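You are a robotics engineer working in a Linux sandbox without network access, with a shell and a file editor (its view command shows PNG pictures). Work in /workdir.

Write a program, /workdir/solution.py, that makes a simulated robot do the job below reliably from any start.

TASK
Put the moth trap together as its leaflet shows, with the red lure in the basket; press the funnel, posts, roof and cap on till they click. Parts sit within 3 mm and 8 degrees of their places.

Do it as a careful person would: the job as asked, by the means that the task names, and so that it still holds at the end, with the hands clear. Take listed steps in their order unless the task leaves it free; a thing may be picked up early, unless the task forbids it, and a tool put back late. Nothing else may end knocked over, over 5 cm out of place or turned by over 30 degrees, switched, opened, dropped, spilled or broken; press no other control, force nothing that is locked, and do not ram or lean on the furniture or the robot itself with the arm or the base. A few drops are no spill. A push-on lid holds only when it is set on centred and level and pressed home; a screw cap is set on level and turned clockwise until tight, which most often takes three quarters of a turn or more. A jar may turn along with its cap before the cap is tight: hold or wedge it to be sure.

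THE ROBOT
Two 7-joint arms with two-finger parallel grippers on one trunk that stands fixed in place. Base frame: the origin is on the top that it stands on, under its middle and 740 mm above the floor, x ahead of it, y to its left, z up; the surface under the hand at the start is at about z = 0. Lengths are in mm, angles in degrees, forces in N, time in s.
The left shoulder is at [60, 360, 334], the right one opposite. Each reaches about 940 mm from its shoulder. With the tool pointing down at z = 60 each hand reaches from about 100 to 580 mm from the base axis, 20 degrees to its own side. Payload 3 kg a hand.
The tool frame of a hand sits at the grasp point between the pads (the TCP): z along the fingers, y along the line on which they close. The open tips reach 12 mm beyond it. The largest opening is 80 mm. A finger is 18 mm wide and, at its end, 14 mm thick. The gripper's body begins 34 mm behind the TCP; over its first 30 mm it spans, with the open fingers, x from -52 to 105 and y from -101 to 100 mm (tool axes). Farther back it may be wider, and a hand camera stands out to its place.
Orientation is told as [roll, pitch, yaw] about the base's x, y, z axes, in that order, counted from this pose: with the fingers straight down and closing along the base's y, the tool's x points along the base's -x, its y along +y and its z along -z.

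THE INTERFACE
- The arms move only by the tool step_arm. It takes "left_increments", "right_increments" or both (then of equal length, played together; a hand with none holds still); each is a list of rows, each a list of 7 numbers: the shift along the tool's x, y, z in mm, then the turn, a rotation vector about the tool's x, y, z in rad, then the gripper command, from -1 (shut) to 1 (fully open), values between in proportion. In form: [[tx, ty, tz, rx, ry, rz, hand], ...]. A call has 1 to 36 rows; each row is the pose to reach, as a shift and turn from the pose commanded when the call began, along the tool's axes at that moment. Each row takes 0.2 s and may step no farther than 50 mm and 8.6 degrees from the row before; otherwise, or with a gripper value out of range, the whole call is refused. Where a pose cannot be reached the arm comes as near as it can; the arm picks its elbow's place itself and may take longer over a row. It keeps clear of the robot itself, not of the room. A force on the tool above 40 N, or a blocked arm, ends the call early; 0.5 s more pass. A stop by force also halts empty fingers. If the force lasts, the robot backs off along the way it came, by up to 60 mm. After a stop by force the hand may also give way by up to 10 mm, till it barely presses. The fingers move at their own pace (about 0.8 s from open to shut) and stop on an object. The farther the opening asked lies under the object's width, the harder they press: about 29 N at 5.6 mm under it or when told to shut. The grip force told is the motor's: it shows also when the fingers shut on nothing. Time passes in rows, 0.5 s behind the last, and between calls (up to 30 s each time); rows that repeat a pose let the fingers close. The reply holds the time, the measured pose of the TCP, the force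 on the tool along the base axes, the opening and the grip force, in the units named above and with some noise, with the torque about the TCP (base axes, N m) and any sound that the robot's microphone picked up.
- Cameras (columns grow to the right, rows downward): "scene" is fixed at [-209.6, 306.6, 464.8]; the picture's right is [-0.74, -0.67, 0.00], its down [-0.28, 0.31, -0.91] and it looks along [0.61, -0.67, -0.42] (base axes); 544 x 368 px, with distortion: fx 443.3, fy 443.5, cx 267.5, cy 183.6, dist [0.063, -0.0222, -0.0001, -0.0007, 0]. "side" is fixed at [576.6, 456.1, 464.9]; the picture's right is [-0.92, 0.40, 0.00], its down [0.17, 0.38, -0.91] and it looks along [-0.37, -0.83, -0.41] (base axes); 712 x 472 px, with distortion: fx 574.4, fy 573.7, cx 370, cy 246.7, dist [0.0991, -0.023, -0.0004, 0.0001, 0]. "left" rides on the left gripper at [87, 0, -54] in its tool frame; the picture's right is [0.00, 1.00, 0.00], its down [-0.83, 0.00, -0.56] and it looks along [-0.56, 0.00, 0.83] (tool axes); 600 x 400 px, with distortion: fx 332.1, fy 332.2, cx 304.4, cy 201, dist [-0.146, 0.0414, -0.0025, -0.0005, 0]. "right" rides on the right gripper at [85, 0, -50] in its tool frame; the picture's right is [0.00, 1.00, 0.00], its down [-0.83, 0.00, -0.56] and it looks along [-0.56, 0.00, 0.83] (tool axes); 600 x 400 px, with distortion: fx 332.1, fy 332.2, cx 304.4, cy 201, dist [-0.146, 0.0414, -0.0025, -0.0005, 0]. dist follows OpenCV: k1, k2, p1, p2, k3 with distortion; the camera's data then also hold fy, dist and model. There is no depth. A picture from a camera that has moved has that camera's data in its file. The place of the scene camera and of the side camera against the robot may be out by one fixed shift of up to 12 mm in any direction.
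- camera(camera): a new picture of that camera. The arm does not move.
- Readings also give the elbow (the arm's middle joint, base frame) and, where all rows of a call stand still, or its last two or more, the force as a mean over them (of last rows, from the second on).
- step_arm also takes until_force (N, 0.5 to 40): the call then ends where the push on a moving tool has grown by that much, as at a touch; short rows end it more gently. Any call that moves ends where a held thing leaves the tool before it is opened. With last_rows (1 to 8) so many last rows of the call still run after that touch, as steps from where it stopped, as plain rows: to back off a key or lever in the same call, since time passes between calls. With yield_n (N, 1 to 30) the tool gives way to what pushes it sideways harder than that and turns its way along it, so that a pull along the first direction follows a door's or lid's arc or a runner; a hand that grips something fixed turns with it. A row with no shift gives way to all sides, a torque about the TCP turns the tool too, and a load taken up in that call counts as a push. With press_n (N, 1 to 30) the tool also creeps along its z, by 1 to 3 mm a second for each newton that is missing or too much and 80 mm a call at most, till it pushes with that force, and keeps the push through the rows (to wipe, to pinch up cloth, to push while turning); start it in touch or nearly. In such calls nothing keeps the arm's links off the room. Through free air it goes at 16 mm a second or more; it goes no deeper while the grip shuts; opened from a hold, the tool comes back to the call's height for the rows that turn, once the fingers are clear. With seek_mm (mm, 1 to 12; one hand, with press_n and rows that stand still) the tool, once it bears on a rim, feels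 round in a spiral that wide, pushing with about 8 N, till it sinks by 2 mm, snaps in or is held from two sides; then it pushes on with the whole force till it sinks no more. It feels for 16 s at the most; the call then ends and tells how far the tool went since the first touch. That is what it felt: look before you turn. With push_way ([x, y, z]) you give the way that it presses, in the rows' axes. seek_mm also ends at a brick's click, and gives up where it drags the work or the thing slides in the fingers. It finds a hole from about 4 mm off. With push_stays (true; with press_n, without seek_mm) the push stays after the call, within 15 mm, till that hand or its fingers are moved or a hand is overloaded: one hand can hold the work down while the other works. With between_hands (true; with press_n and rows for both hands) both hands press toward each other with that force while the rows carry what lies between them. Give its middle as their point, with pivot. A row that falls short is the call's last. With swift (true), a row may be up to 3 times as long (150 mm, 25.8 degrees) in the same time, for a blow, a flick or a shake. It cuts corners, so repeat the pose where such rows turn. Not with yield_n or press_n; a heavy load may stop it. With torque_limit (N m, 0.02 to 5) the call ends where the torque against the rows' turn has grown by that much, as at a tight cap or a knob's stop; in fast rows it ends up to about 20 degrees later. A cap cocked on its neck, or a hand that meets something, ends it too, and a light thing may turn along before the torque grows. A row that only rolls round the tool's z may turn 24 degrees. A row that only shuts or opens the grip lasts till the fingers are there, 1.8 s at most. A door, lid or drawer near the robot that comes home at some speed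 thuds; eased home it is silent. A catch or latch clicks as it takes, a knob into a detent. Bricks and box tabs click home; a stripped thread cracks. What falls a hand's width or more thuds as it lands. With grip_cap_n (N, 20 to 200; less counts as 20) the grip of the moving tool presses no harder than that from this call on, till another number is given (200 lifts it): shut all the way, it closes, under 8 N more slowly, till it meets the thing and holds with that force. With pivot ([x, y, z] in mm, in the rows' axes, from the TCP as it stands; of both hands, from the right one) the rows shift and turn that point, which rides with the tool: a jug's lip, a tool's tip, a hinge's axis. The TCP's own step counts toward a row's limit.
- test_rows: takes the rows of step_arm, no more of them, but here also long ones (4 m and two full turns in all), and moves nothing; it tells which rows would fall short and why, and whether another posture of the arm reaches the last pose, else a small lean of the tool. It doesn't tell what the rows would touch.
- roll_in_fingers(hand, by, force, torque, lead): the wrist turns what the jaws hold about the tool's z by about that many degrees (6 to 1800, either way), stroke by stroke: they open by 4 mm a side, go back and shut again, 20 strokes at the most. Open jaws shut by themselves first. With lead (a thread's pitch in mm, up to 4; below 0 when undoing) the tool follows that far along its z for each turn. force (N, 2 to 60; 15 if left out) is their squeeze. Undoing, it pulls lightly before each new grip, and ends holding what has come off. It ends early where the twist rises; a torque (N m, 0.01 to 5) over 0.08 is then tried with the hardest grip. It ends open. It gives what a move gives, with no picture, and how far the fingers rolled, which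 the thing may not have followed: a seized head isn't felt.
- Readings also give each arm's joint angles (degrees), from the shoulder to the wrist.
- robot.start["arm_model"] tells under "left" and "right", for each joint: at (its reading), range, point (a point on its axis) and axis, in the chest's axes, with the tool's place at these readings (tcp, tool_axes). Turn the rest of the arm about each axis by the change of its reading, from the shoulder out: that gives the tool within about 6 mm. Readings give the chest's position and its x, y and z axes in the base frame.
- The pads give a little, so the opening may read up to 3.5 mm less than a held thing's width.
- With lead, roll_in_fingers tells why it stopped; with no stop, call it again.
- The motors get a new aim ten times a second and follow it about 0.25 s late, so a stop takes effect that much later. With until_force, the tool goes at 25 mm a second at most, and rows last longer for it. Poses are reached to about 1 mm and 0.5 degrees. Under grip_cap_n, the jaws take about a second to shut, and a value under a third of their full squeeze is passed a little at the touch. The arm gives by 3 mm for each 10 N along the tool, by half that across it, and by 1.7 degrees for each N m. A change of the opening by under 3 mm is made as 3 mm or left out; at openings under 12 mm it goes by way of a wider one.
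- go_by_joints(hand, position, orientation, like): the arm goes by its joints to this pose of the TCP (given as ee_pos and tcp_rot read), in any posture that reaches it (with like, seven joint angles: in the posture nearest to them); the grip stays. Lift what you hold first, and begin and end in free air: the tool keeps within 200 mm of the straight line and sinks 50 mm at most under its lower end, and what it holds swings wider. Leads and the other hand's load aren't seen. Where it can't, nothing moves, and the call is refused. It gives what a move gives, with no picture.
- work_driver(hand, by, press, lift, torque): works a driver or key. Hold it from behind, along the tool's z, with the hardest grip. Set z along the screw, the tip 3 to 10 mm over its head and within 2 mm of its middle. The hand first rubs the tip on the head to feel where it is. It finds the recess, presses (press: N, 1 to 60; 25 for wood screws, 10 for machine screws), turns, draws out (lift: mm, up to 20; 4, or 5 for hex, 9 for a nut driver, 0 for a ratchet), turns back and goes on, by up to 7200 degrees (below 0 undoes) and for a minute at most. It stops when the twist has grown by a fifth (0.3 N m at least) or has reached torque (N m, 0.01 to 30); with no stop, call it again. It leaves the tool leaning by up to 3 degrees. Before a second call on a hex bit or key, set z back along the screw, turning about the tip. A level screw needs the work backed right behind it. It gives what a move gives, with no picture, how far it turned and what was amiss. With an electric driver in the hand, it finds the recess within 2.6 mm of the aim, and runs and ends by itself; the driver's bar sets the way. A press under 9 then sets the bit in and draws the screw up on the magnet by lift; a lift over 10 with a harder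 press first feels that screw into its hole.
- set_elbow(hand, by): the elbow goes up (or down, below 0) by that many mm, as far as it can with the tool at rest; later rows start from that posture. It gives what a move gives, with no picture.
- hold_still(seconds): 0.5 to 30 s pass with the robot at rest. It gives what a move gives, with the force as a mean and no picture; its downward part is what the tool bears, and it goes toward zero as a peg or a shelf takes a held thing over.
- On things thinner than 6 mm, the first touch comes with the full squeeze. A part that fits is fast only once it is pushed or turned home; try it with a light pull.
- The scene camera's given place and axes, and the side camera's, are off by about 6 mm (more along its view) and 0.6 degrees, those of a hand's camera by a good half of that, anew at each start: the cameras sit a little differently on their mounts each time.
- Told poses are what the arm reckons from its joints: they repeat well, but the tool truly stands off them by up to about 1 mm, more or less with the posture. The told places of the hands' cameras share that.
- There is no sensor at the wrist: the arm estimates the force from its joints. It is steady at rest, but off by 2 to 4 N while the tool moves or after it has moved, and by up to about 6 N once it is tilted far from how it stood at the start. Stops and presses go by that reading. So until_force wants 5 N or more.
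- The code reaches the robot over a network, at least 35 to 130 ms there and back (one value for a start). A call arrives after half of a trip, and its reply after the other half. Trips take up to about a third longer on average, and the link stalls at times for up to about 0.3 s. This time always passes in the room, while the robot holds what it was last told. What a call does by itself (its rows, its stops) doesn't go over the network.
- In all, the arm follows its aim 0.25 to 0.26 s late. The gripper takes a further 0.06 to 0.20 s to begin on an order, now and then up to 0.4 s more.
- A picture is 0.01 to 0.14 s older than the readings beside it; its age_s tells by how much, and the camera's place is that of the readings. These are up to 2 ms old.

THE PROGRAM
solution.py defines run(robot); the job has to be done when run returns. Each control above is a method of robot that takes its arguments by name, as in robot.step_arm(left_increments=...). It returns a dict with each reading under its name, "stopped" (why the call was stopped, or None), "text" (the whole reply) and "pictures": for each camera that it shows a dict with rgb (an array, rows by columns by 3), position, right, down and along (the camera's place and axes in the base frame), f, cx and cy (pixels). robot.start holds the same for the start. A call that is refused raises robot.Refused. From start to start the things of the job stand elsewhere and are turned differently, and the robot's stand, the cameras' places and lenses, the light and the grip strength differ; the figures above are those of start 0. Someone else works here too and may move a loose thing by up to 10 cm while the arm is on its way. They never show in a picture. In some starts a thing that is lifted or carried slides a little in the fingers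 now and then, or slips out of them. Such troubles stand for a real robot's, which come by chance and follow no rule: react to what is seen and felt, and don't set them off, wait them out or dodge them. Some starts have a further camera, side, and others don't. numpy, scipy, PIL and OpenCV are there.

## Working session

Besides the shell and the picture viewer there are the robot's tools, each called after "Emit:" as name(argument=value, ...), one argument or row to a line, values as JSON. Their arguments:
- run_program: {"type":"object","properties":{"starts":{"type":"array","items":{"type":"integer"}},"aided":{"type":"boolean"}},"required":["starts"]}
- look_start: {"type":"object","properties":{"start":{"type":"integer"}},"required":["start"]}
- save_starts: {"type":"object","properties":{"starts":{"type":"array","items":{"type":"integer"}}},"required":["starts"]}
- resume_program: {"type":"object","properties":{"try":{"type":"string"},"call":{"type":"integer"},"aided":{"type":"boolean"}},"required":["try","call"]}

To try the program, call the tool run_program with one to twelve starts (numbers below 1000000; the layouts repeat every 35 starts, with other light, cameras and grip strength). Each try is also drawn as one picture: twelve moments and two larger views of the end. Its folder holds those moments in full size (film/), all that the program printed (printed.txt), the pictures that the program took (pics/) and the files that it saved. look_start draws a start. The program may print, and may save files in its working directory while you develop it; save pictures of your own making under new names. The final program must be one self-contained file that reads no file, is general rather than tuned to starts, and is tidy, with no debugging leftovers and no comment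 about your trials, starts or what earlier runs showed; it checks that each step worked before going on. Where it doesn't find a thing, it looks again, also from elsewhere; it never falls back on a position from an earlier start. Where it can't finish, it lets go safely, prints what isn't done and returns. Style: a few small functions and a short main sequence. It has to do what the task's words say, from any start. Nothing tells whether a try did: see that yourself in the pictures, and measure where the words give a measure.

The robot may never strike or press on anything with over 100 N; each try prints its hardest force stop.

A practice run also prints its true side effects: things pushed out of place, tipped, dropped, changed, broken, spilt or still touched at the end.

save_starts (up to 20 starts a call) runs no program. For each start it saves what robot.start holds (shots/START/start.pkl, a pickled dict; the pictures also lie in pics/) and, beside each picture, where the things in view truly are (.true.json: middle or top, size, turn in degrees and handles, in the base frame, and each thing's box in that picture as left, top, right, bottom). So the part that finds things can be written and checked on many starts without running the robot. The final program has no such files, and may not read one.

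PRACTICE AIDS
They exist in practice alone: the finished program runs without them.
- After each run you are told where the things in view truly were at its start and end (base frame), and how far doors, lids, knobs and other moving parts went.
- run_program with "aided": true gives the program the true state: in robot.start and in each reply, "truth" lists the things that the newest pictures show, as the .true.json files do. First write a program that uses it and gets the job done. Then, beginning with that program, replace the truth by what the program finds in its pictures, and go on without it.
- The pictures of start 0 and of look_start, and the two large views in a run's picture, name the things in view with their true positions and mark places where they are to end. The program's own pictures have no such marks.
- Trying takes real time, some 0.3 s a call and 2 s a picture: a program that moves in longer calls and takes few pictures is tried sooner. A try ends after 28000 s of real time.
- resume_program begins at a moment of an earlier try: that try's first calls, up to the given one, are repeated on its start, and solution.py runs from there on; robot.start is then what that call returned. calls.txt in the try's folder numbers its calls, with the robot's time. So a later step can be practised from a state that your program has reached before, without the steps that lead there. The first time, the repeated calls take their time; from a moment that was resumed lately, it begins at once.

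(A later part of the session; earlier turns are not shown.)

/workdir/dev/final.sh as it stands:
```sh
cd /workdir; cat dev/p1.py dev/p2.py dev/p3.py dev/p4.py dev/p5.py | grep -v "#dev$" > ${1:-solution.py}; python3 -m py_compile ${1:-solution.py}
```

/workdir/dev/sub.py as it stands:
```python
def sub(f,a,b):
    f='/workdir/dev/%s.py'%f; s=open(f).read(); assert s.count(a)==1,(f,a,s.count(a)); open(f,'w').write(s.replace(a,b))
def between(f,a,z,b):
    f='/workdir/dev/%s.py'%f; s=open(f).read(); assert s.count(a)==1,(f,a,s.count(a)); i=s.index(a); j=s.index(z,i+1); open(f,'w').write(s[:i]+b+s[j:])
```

View /workdir/v/a.png

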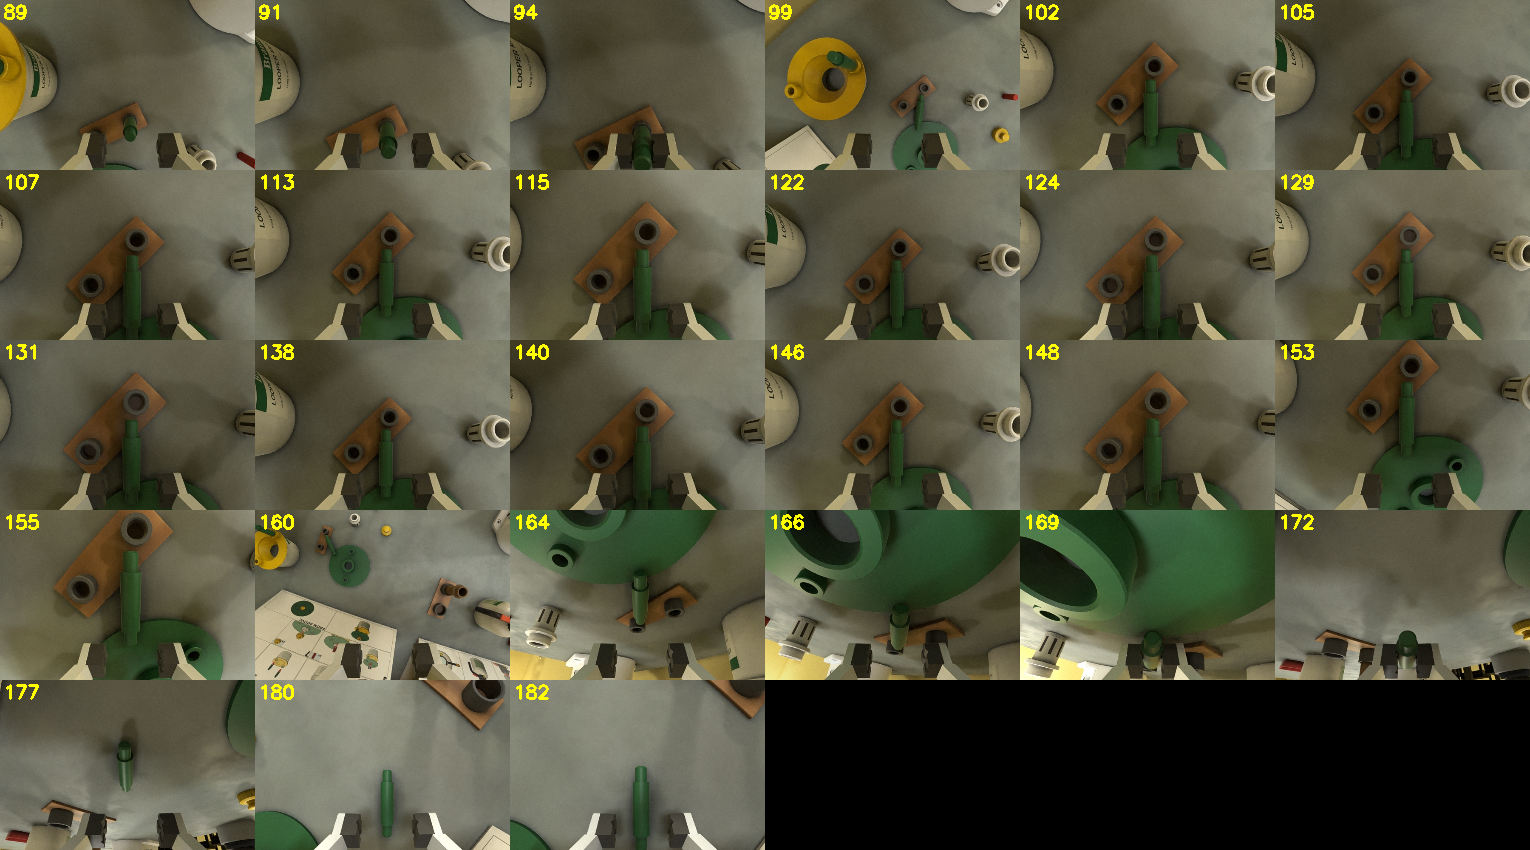

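```bash
cd /workdir/dev; python3 -c "
from sub import *
sub('p5','(12, 20, 27, 32, 32)','(12, 20, 27, 30, 30)')"; cd ..; sh dev/final.sh; diff solution.py dev/final_v1.py; cp solution.py dev/final_v2.py; grep -n "press(\|until_force\|press_n\|seek_mm" solution.py
```

```text
1324c1324
<         for force in (12, 20, 27, 30, 30):
---
>         for force in (12, 20, 27, 32, 32):
390:    def press(self, force, **options):
392:        self.step(self.pose, wait=10, press_n=force, push_way=(-self.pose[2, :3]).tolist(), **options)
1176:                    arm.step(goal, pace=5 if height else 3, until_force=10)
1218:        arm.step(raised(pose @ inv(self.hold), 12), pace=8, until_force=10)
1219:        arm.step(raised(pose @ inv(self.hold), -2), pace=2, until_force=5)
1283:            arm.step(raised(goal, low - 3 - part.rim), pace=2, until_force=6)
1285:                arm.press(9, seek_mm=3)
1301:            self.arm.press(force)
1322:        arm.step(raised(goal, max(height, 0) + 8), pace=6, until_force=8)
1323:        arm.step(raised(goal, -3), pace=2, until_force=6)
1326:                arm.press(force)
1385:                arm.step(raised(arm.pose, -part.bottom(arm.pose @ self.hold)), pace=5, until_force=5)
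```

Emit:
run_program(
  starts=[235,236,237,238,239,240,241,242,243,244,245,247],
  aided=false,
)

```text
start 235: the program ran to its end; ended at 416 s after 263 calls; force stops 0; side effects: none; picture: runs/027_start235/film.png
truly, at the start (base frame, mm): trap bucket middle [323.0, -263.0, 43.0], turned -80.0 degrees; lure basket middle [350.0, -410.0, 22.0], turned -132.0 degrees; red lure middle [227.0, -256.0, 16.0], turned -108.0 degrees; trap funnel middle [235.0, -71.0, 22.0], turned 125.0 degrees; roof post middle [288.0, -350.0, 39.0], turned -90.0 degrees; roof post middle [340.0, -350.0, 39.0], turned -90.0 degrees; trap roof middle [434.0, -49.0, 9.0], turned -89.0 degrees; basket cap middle [187.0, -324.0, 13.0], turned 41.0 degrees; leaflet middle [615.0, -250.0, 133.0], turned -90.0 degrees; cracked barrel middle [329.0, 85.0, 58.0], turned -90.0 degrees; leaflet middle [613.0, 270.0, 133.0], turned -90.0 degrees; dosing cup middle [354.0, 270.0, 185.0], turned -90.0 degrees; lock ring middle [354.0, 270.0, 159.0], turned -90.0 degrees
truly, at the end (base frame, mm): trap bucket middle [191.0, 52.0, 43.0], turned 80.0 degrees; lure basket middle [192.0, 53.0, 155.0], turned -59.0 degrees; red lure middle [192.0, 53.0, 154.0], turned -173.0 degrees; trap funnel middle [191.0, 52.0, 81.0], turned -150.0 degrees; roof post middle [151.0, 29.0, 124.0], turned -95.0 degrees; roof post middle [231.0, 76.0, 124.0], turned -71.0 degrees; trap roof middle [191.0, 52.0, 155.0], turned 30.0 degrees; basket cap middle [192.0, 53.0, 180.0], turned 6.0 degrees; dosing cup middle [354.0, 270.0, 185.0], turned -90.0 degrees; lock ring middle [354.0, 270.0, 159.0], turned -90.0 degrees; leaflet middle [615.0, -250.0, 133.0], turned -90.0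 degrees; hand sprayer middle [354.0, 269.0, 79.0], turned -90.0 degrees
Again, as the part slipped out of the fingers
Again, as the part slipped out of the fingers
The trap is together.

start 236: the program ran to its end; ended at 447 s after 275 calls; force stops 0; side effects: none; picture: runs/027_start236/film.png
truly, at the start (base frame, mm): trap bucket middle [266.0, -340.0, 43.0], turned 161.0 degrees; lure basket middle [193.0, -145.0, 22.0], turned -103.0 degrees; red lure middle [277.0, -189.0, 16.0], turned -103.0 degrees; trap funnel middle [186.0, 1.0, 22.0], turned 82.0 degrees; roof post middle [288.0, -250.0, 39.0], turned -90.0 degrees; roof post middle [340.0, -250.0, 39.0], turned -90.0 degrees; trap roof middle [430.0, -48.0, 9.0], turned -89.0 degrees; basket cap middle [439.0, -289.0, 13.0], turned 65.0 degrees; leaflet middle [615.0, -150.0, 133.0], turned -90.0 degrees; cracked barrel middle [329.0, 185.0, 58.0], turned -90.0 degrees
truly, at the end (base frame, mm): trap bucket middle [375.0, -393.0, 43.0], turned 144.0 degrees; lure basket middle [376.0, -394.0, 155.0], turned -167.0 degrees; red lure middle [377.0, -395.0, 154.0], turned -137.0 degrees; trap funnel middle [375.0, -393.0, 81.0], turned 179.0 degrees; roof post middle [421.0, -394.0, 124.0], turned 178.0 degrees; roof post middle [329.0, -393.0, 124.0], turned 173.0 degrees; trap roof middle [375.0, -393.0, 155.0], turned -1.0 degrees; basket cap middle [376.0, -394.0, 180.0], turned 20.0 degrees; dosing cup middle [354.0, 370.0, 185.0], turned -90.0 degrees; lock ring middle [354.0, 370.0, 159.0], turned -90.0 degrees; hand sprayer middle [354.0, 369.0, 79.0], turned -90.0 degrees; leaflet middle [615.0, -150.0, 133.0], turned -90.0 degrees; leaflet middle [613.0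, 370.0, 133.0], turned -90.0 degrees
Again, as the part slipped out of the fingers
Again, as the arm cannot get there without touching something
The trap is together.

start 237: the program ran to its end; ended at 325 s after 212 calls; force stops 0; side effects: none; picture: runs/027_start237/film.png
truly, at the start (base frame, mm): trap bucket middle [339.0, -390.0, 43.0], turned 58.0 degrees; lure basket middle [209.0, -171.0, 22.0], turned -14.0 degrees; red lure middle [145.0, -245.0, 16.0], turned 31.0 degrees; trap funnel middle [250.0, 47.0, 22.0], turned 41.0 degrees; roof post middle [288.0, -250.0, 39.0], turned -90.0 degrees; roof post middle [340.0, -250.0, 39.0], turned -90.0 degrees; trap roof middle [418.0, 35.0, 9.0], turned -91.0 degrees; basket cap middle [206.0, -247.0, 13.0], turned 163.0 degrees; leaflet middle [615.0, -150.0, 133.0], turned -90.0 degrees; cracked barrel middle [329.0, 185.0, 58.0], turned -90.0 degrees
truly, at the end (base frame, mm): trap bucket middle [399.0, -368.0, 43.0], turned 53.0 degrees; lure basket middle [399.0, -368.0, 155.0], turned -42.0 degrees; red lure middle [400.0, -369.0, 154.0], turned 76.0 degrees; trap funnel middle [399.0, -368.0, 81.0], turned -134.0 degrees; roof post middle [367.0, -402.0, 124.0], turned -168.0 degrees; roof post middle [430.0, -335.0, 124.0], turned -178.0 degrees; trap roof middle [399.0, -368.0, 155.0], turned -134.0 degrees; basket cap middle [399.0, -368.0, 180.0], turned -180.0 degrees; dosing cup middle [354.0, 370.0, 185.0], turned -90.0 degrees; lock ring middle [354.0, 370.0, 159.0], turned -90.0 degrees; hand sprayer middle [354.0, 369.0, 79.0], turned -90.0 degrees; leaflet middle [615.0, -150.0, 133.0], turned -90.0 degrees; leaflet middle [613.0, 370.0, 133.0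], turned -90.0 degrees
The trap is together.

start 238: the program ran to its end; ended at 341 s after 243 calls; force stops 0; side effects: none; picture: runs/027_start238/film.png
truly, at the start (base frame, mm): trap bucket middle [430.0, -243.0, 43.0], turned 106.0 degrees; lure basket middle [417.0, -440.0, 22.0], turned 63.0 degrees; red lure middle [147.0, -222.0, 16.0], turned -168.0 degrees; trap funnel middle [270.0, -168.0, 22.0], turned 114.0 degrees; roof post middle [288.0, -300.0, 39.0], turned -90.0 degrees; roof post middle [340.0, -300.0, 39.0], turned -90.0 degrees; trap roof middle [238.0, 12.0, 9.0], turned -90.0 degrees; basket cap middle [345.0, -447.0, 13.0], turned -128.0 degrees; leaflet middle [613.0, -209.0, 133.0], turned -89.0 degrees; cracked barrel middle [329.0, 135.0, 58.0], turned -90.0 degrees
truly, at the end (base frame, mm): trap bucket middle [418.0, -178.0, 43.0], turned 107.0 degrees; lure basket middle [418.0, -177.0, 155.0], turned 60.0 degrees; red lure middle [420.0, -179.0, 154.0], turned -154.0 degrees; trap funnel middle [418.0, -178.0, 81.0], turned 0.0 degrees; roof post middle [372.0, -177.0, 124.0], turned -121.0 degrees; roof post middle [464.0, -178.0, 124.0], turned -91.0 degrees; trap roof middle [418.0, -178.0, 155.0], turned 180.0 degrees; basket cap middle [418.0, -177.0, 180.0], turned -89.0 degrees; dosing cup middle [354.0, 320.0, 185.0], turned -90.0 degrees; lock ring middle [354.0, 320.0, 159.0], turned -90.0 degrees; hand sprayer middle [354.0, 319.0, 79.0], turned -90.0 degrees; leaflet middle [613.0, -209.0, 133.0], turned -89.0 degrees
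Again, as the part slipped out of the fingers
Again, as the part slipped out of the fingers
The trap is together.

start 239: the program ran to its end; ended at 333 s after 206 calls; force stops 0; side effects: none; picture: runs/027_start239/film.png
truly, at the start (base frame, mm): trap bucket middle [336.0, -383.0, 43.0], turned -16.0 degrees; lure basket middle [226.0, -195.0, 22.0], turned 150.0 degrees; red lure middle [115.0, -246.0, 16.0], turned -39.0 degrees; trap funnel middle [181.0, 49.0, 22.0], turned -91.0 degrees; roof post middle [288.0, -250.0, 39.0], turned -90.0 degrees; roof post middle [340.0, -250.0, 39.0], turned -90.0 degrees; trap roof middle [403.0, -48.0, 9.0], turned -74.0 degrees; basket cap middle [407.0, -228.0, 13.0], turned 72.0 degrees; leaflet middle [615.0, -150.0, 133.0], turned -90.0 degrees; cracked barrel middle [329.0, 185.0, 58.0], turned -90.0 degrees; dosing cup middle [354.0, 370.0, 185.0], turned -90.0 degrees; lock ring middle [354.0, 370.0, 159.0], turned -90.0 degrees
truly, at the end (base frame, mm): trap bucket middle [400.0, -376.0, 43.0], turned 27.0 degrees; lure basket middle [401.0, -377.0, 155.0], turned 120.0 degrees; trap funnel middle [400.0, -376.0, 81.0], turned -166.0 degrees; roof post middle [356.0, -388.0, 124.0], turned -95.0 degrees; roof post middle [445.0, -365.0, 124.0], turned -75.0 degrees; trap roof middle [400.0, -376.0, 155.0], turned -166.0 degrees; basket cap middle [401.0, -377.0, 180.0], turned 87.0 degrees; dosing cup middle [354.0, 370.0, 185.0], turned -90.0 degrees; lock ring middle [354.0, 370.0, 159.0], turned -90.0 degrees; hand sprayer middle [354.0, 369.0, 79.0], turned -90.0 degrees; leaflet middle [615.0, -150.0, 133.0], turned -90.0 degrees; leaflet middle [613.0, 370.0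, 133.0], turned -90.0 degrees
The trap is together.

start 240: the program ran to its end; ended at 321 s after 217 calls; force stops 1, the hardest at 40 N; side effects: none; picture: runs/027_start240/film.png
truly, at the start (base frame, mm): trap bucket middle [329.0, -145.0, 43.0], turned -89.0 degrees; lure basket middle [234.0, -219.0, 22.0], turned 106.0 degrees; red lure middle [437.0, -227.0, 16.0], turned -126.0 degrees; trap funnel middle [213.0, 60.0, 22.0], turned 163.0 degrees; roof post middle [288.0, -250.0, 39.0], turned -90.0 degrees; roof post middle [340.0, -250.0, 39.0], turned -90.0 degrees; trap roof middle [416.0, 18.0, 9.0], turned -95.0 degrees; basket cap middle [352.0, -357.0, 13.0], turned 60.0 degrees; leaflet middle [615.0, -181.0, 133.0], turned -90.0 degrees; cracked barrel middle [329.0, 185.0, 58.0], turned -90.0 degrees; leaflet middle [613.0, 370.0, 133.0], turned -90.0 degrees
truly, at the end (base frame, mm): trap bucket middle [201.0, -69.0, 43.0], turned -78.0 degrees; lure basket middle [201.0, -68.0, 155.0], turned 87.0 degrees; red lure middle [201.0, -69.0, 154.0], turned -60.0 degrees; trap funnel middle [201.0, -69.0, 81.0], turned 74.0 degrees; roof post middle [214.0, -25.0, 124.0], turned -109.0 degrees; roof post middle [188.0, -113.0, 124.0], turned -159.0 degrees; trap roof middle [201.0, -69.0, 155.0], turned 74.0 degrees; basket cap middle [201.0, -68.0, 180.0], turned 117.0 degrees; dosing cup middle [354.0, 370.0, 185.0], turned -90.0 degrees; lock ring middle [354.0, 370.0, 159.0], turned -90.0 degrees; leaflet middle [615.0, -181.0, 133.0], turned -90.0 degrees; hand sprayer middle [354.0, 369.0, 79.0], turned -90.0 degrees; leaflet middle [613.0, 370.0, 133.0], turned -90.0 degrees
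The trap is together.

start 241: the program ran to its end; ended at 453 s after 294 calls; force stops 0; side effects: none; picture: runs/027_start241/film.png
truly, at the start (base frame, mm): trap bucket middle [231.0, -206.0, 43.0], turned 7.0 degrees; lure basket middle [134.0, -200.0, 22.0], turned -145.0 degrees; red lure middle [338.0, -363.0, 16.0], turned 169.0 degrees; trap funnel middle [159.0, -22.0, 22.0], turned -30.0 degrees; roof post middle [238.0, -350.0, 39.0], turned -90.0 degrees; roof post middle [290.0, -350.0, 39.0], turned -90.0 degrees; trap roof middle [376.0, -92.0, 9.0], turned -90.0 degrees; basket cap middle [403.0, -318.0, 13.0], turned 43.0 degrees; leaflet middle [565.0, -250.0, 133.0], turned -90.0 degrees; dosing cup middle [304.0, 270.0, 185.0], turned -90.0 degrees; cracked barrel middle [279.0, 85.0, 58.0], turned -90.0 degrees; lock ring middle [304.0, 270.0, 159.0], turned -90.0 degrees; leaflet middle [563.0, 270.0, 133.0], turned -90.0 degrees; hand sprayer middle [304.0, 269.0, 79.0], turned -90.0 degrees
truly, at the end (base frame, mm): trap bucket middle [334.0, -212.0, 43.0], turned 15.0 degrees; lure basket middle [335.0, -211.0, 155.0], turned 167.0 degrees; red lure middle [334.0, -211.0, 154.0], turned 157.0 degrees; trap funnel middle [334.0, -212.0, 81.0], turned -76.0 degrees; roof post middle [323.0, -167.0, 124.0], turned -61.0 degrees; roof post middle [345.0, -256.0, 124.0], turned -124.0 degrees; trap roof middle [334.0, -212.0, 155.0], turned -76.0 degrees; basket cap middle [335.0, -211.0, 180.0], turned 15.0 degrees; dosing cup middle [304.0, 270.0, 185.0], turned -90.0 degrees; leaflet middle [565.0, -250.0, 133.0], turned -90.0 degrees; lock ring middle [304.0, 270.0, 159.0], turned -90.0 degrees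; hand sprayer middle [304.0, 269.0, 79.0], turned -90.0 degrees; leaflet middle [563.0, 270.0, 133.0], turned -90.0 degrees
Again, as the part slipped out of the fingers
The trap is together.

start 242: the program ran to its end; ended at 347 s after 236 calls; force stops 0; side effects: none; picture: runs/027_start242/film.png
truly, at the start (base frame, mm): trap bucket middle [396.0, -216.0, 43.0], turned 179.0 degrees; lure basket middle [193.0, -407.0, 22.0], turned 150.0 degrees; red lure middle [233.0, -269.0, 16.0], turned 47.0 degrees; trap funnel middle [23.0, -148.0, 22.0], turned -99.0 degrees; roof post middle [238.0, -300.0, 39.0], turned -90.0 degrees; roof post middle [290.0, -300.0, 39.0], turned -90.0 degrees; trap roof middle [333.0, -43.0, 9.0], turned -64.0 degrees; basket cap middle [250.0, -214.0, 13.0], turned -123.0 degrees; leaflet middle [565.0, -200.0, 133.0], turned -90.0 degrees; cracked barrel middle [279.0, 135.0, 58.0], turned -90.0 degrees
truly, at the end (base frame, mm): trap bucket middle [203.0, 5.0, 43.0], turned -150.0 degrees; lure basket middle [203.0, 5.0, 155.0], turned 147.0 degrees; red lure middle [204.0, 5.0, 154.0], turned -5.0 degrees; trap funnel middle [203.0, 5.0, 81.0], turned -150.0 degrees; roof post middle [163.0, -19.0, 124.0], turned -27.0 degrees; roof post middle [242.0, 28.0, 124.0], turned -132.0 degrees; trap roof middle [203.0, 5.0, 155.0], turned -150.0 degrees; basket cap middle [203.0, 5.0, 180.0], turned -91.0 degrees; dosing cup middle [304.0, 320.0, 185.0], turned -90.0 degrees; leaflet middle [565.0, -200.0, 133.0], turned -90.0 degrees; lock ring middle [304.0, 320.0, 159.0], turned -90.0 degrees; hand sprayer middle [304.0, 319.0, 79.0], turned -90.0 degrees; leaflet middle [563.0, 320.0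, 133.0], turned -90.0 degrees
Again, as the part slipped out of the fingers
The trap is together.

start 243: the program ran to its end; ended at 299 s after 202 calls; force stops 0; side effects: none; picture: runs/027_start243/film.png
truly, at the start (base frame, mm): trap bucket middle [351.0, -148.0, 43.0], turned -90.0 degrees; lure basket middle [201.0, -267.0, 22.0], turned 151.0 degrees; red lure middle [391.0, -301.0, 16.0], turned 108.0 degrees; trap funnel middle [201.0, -64.0, 22.0], turned -22.0 degrees; roof post middle [288.0, -250.0, 39.0], turned -90.0 degrees; roof post middle [340.0, -250.0, 39.0], turned -90.0 degrees; trap roof middle [371.0, 73.0, 9.0], turned -95.0 degrees; basket cap middle [393.0, -345.0, 13.0], turned 105.0 degrees; leaflet middle [615.0, -150.0, 133.0], turned -90.0 degrees; cracked barrel middle [329.0, 185.0, 58.0], turned -90.0 degrees
truly, at the end (base frame, mm): trap bucket middle [389.0, -94.0, 43.0], turned -59.0 degrees; lure basket middle [389.0, -94.0, 155.0], turned 59.0 degrees; red lure middle [388.0, -95.0, 154.0], turned 140.0 degrees; trap funnel middle [389.0, -94.0, 81.0], turned -150.0 degrees; roof post middle [349.0, -117.0, 124.0], turned -60.0 degrees; roof post middle [429.0, -71.0, 124.0], turned -57.0 degrees; trap roof middle [389.0, -94.0, 155.0], turned -150.0 degrees; basket cap middle [389.0, -94.0, 180.0], turned 134.0 degrees; dosing cup middle [354.0, 370.0, 185.0], turned -90.0 degrees; hand sprayer middle [354.0, 369.0, 79.0], turned -90.0 degrees; leaflet middle [615.0, -150.0, 133.0], turned -90.0 degrees; leaflet middle [613.0, 370.0, 133.0], turned -90.0 degrees
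The trap is together.

start 244: the program ran to its end; ended at 336 s after 224 calls; force stops 0; side effects: none; picture: runs/027_start244/film.png
truly, at the start (base frame, mm): trap bucket middle [342.0, -211.0, 43.0], turned -11.0 degrees; lure basket middle [271.0, -110.0, 22.0], turned -99.0 degrees; red lure middle [246.0, -335.0, 16.0], turned -39.0 degrees; trap funnel middle [155.0, -46.0, 22.0], turned -82.0 degrees; roof post middle [238.0, -300.0, 39.0], turned -90.0 degrees; roof post middle [290.0, -300.0, 39.0], turned -90.0 degrees; trap roof middle [384.0, -50.0, 9.0], turned -90.0 degrees; basket cap middle [400.0, -351.0, 13.0], turned 67.0 degrees; leaflet middle [565.0, -200.0, 133.0], turned -90.0 degrees; cracked barrel middle [279.0, 135.0, 58.0], turned -90.0 degrees; leaflet middle [563.0, 320.0, 133.0], turned -90.0 degrees; lock ring middle [304.0, 320.0, 159.0], turned -90.0 degrees; hand sprayer middle [304.0, 319.0, 79.0], turned -90.0 degrees
truly, at the end (base frame, mm): trap bucket middle [381.0, -185.0, 43.0], turned -10.0 degrees; lure basket middle [382.0, -185.0, 155.0], turned -73.0 degrees; red lure middle [383.0, -184.0, 154.0], turned -11.0 degrees; trap funnel middle [381.0, -185.0, 81.0], turned -151.0 degrees; roof post middle [341.0, -207.0, 124.0], turned -50.0 degrees; roof post middle [421.0, -163.0, 124.0], turned -103.0 degrees; trap roof middle [381.0, -185.0, 155.0], turned 29.0 degrees; basket cap middle [382.0, -185.0, 180.0], turned 96.0 degrees; lock ring middle [304.0, 320.0, 159.0], turned -90.0 degrees; leaflet middle [565.0, -200.0, 133.0], turned -90.0 degrees; hand sprayer middle [304.0, 319.0, 79.0], turned -90.0 degrees; leaflet middle [563.0, 320.0, 133.0], turned -90.0 degrees
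The trap is together.

start 245: the program ran to its end; ended at 322 s after 207 calls; force stops 0; side effects: none; picture: runs/027_start245/film.png
truly, at the start (base frame, mm): trap bucket middle [241.0, -199.0, 43.0], turned 17.0 degrees; lure basket middle [350.0, -177.0, 22.0], turned 113.0 degrees; red lure middle [376.0, -252.0, 16.0], turned -115.0 degrees; trap funnel middle [265.0, -11.0, 22.0], turned 19.0 degrees; roof post middle [288.0, -300.0, 39.0], turned -90.0 degrees; roof post middle [340.0, -300.0, 39.0], turned -90.0 degrees; trap roof middle [427.0, -47.0, 9.0], turned -94.0 degrees; basket cap middle [464.0, -365.0, 13.0], turned 59.0 degrees; leaflet middle [615.0, -200.0, 133.0], turned -90.0 degrees; cracked barrel middle [329.0, 135.0, 58.0], turned -90.0 degrees
truly, at the end (base frame, mm): trap bucket middle [367.0, -436.0, 43.0], turned -28.0 degrees; lure basket middle [368.0, -436.0, 155.0], turned 66.0 degrees; red lure middle [367.0, -436.0, 154.0], turned -129.0 degrees; trap funnel middle [367.0, -436.0, 81.0], turned -15.0 degrees; roof post middle [411.0, -448.0, 124.0], turned -99.0 degrees; roof post middle [323.0, -425.0, 124.0], turned 162.0 degrees; trap roof middle [367.0, -436.0, 155.0], turned -15.0 degrees; basket cap middle [368.0, -436.0, 180.0], turned 48.0 degrees; hand sprayer middle [354.0, 319.0, 79.0], turned -90.0 degrees; leaflet middle [615.0, -200.0, 133.0], turned -90.0 degrees
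The trap is together.

start 247: the program ran to its end; ended at 354 s after 227 calls; force stops 1, the hardest at 40 N; side effects: none; picture: runs/027_start247/film.png
truly, at the start (base frame, mm): trap bucket middle [307.0, -203.0, 43.0], turned 13.0 degrees; lure basket middle [144.0, -461.0, 22.0], turned -30.0 degrees; red lure middle [280.0, -467.0, 16.0], turned -21.0 degrees; trap funnel middle [140.0, 16.0, 22.0], turned -64.0 degrees; roof post middle [238.0, -300.0, 39.0], turned -90.0 degrees; roof post middle [290.0, -300.0, 39.0], turned -90.0 degrees; trap roof middle [379.0, -26.0, 9.0], turned -89.0 degrees; basket cap middle [201.0, -233.0, 13.0], turned -15.0 degrees; leaflet middle [565.0, -200.0, 133.0], turned -90.0 degrees; leaflet middle [563.0, 320.0, 133.0], turned -90.0 degrees; cracked barrel middle [279.0, 135.0, 58.0], turned -90.0 degrees
truly, at the end (base frame, mm): trap bucket middle [394.0, -184.0, 43.0], turned 2.0 degrees; lure basket middle [395.0, -184.0, 155.0], turned -77.0 degrees; red lure middle [393.0, -184.0, 154.0], turned 51.0 degrees; trap funnel middle [394.0, -184.0, 81.0], turned -152.0 degrees; roof post middle [353.0, -205.0, 124.0], turned 10.0 degrees; roof post middle [435.0, -162.0, 124.0], turned -58.0 degrees; trap roof middle [394.0, -184.0, 155.0], turned -152.0 degrees; basket cap middle [395.0, -184.0, 180.0], turned 15.0 degrees; dosing cup middle [304.0, 320.0, 185.0], turned -90.0 degrees; leaflet middle [565.0, -200.0, 133.0], turned -90.0 degrees; leaflet middle [563.0, 320.0, 133.0], turned -90.0 degrees
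The trap is together.
```

```bash
cd /workdir; python3 - <<'EOF'
import glob,cv2,numpy as np
def sheet(items,n,w,out):
    ims=[]
    for f,c in items:
        im=cv2.resize(cv2.imread(f),(w,w*2//3),interpolation=cv2.INTER_AREA); cv2.putText(im,c,(3,18),0,.6,(0,255,255),2); ims.append(im)
    while len(ims)%n: ims.append(ims[0]*0)
    cv2.imwrite(out,np.vstack([np.hstack(ims[i:i+n]) for i in range(0,len(ims),n)]))
fs=sorted(glob.glob('/workdir/runs/027_start239/pics/*_right.png'))
sheet([(f,f[-13:-10]) for f in fs[-12:]],4,390,'/workdir/v/a.png')
sheet([(sorted(glob.glob(d+'/pics/*_right.png'))[-1],d[-3:]) for d in sorted(glob.glob('/workdir/runs/027*'))],4,390,'/workdir/v/b.png')
EOF
```

```text
(no output)
```

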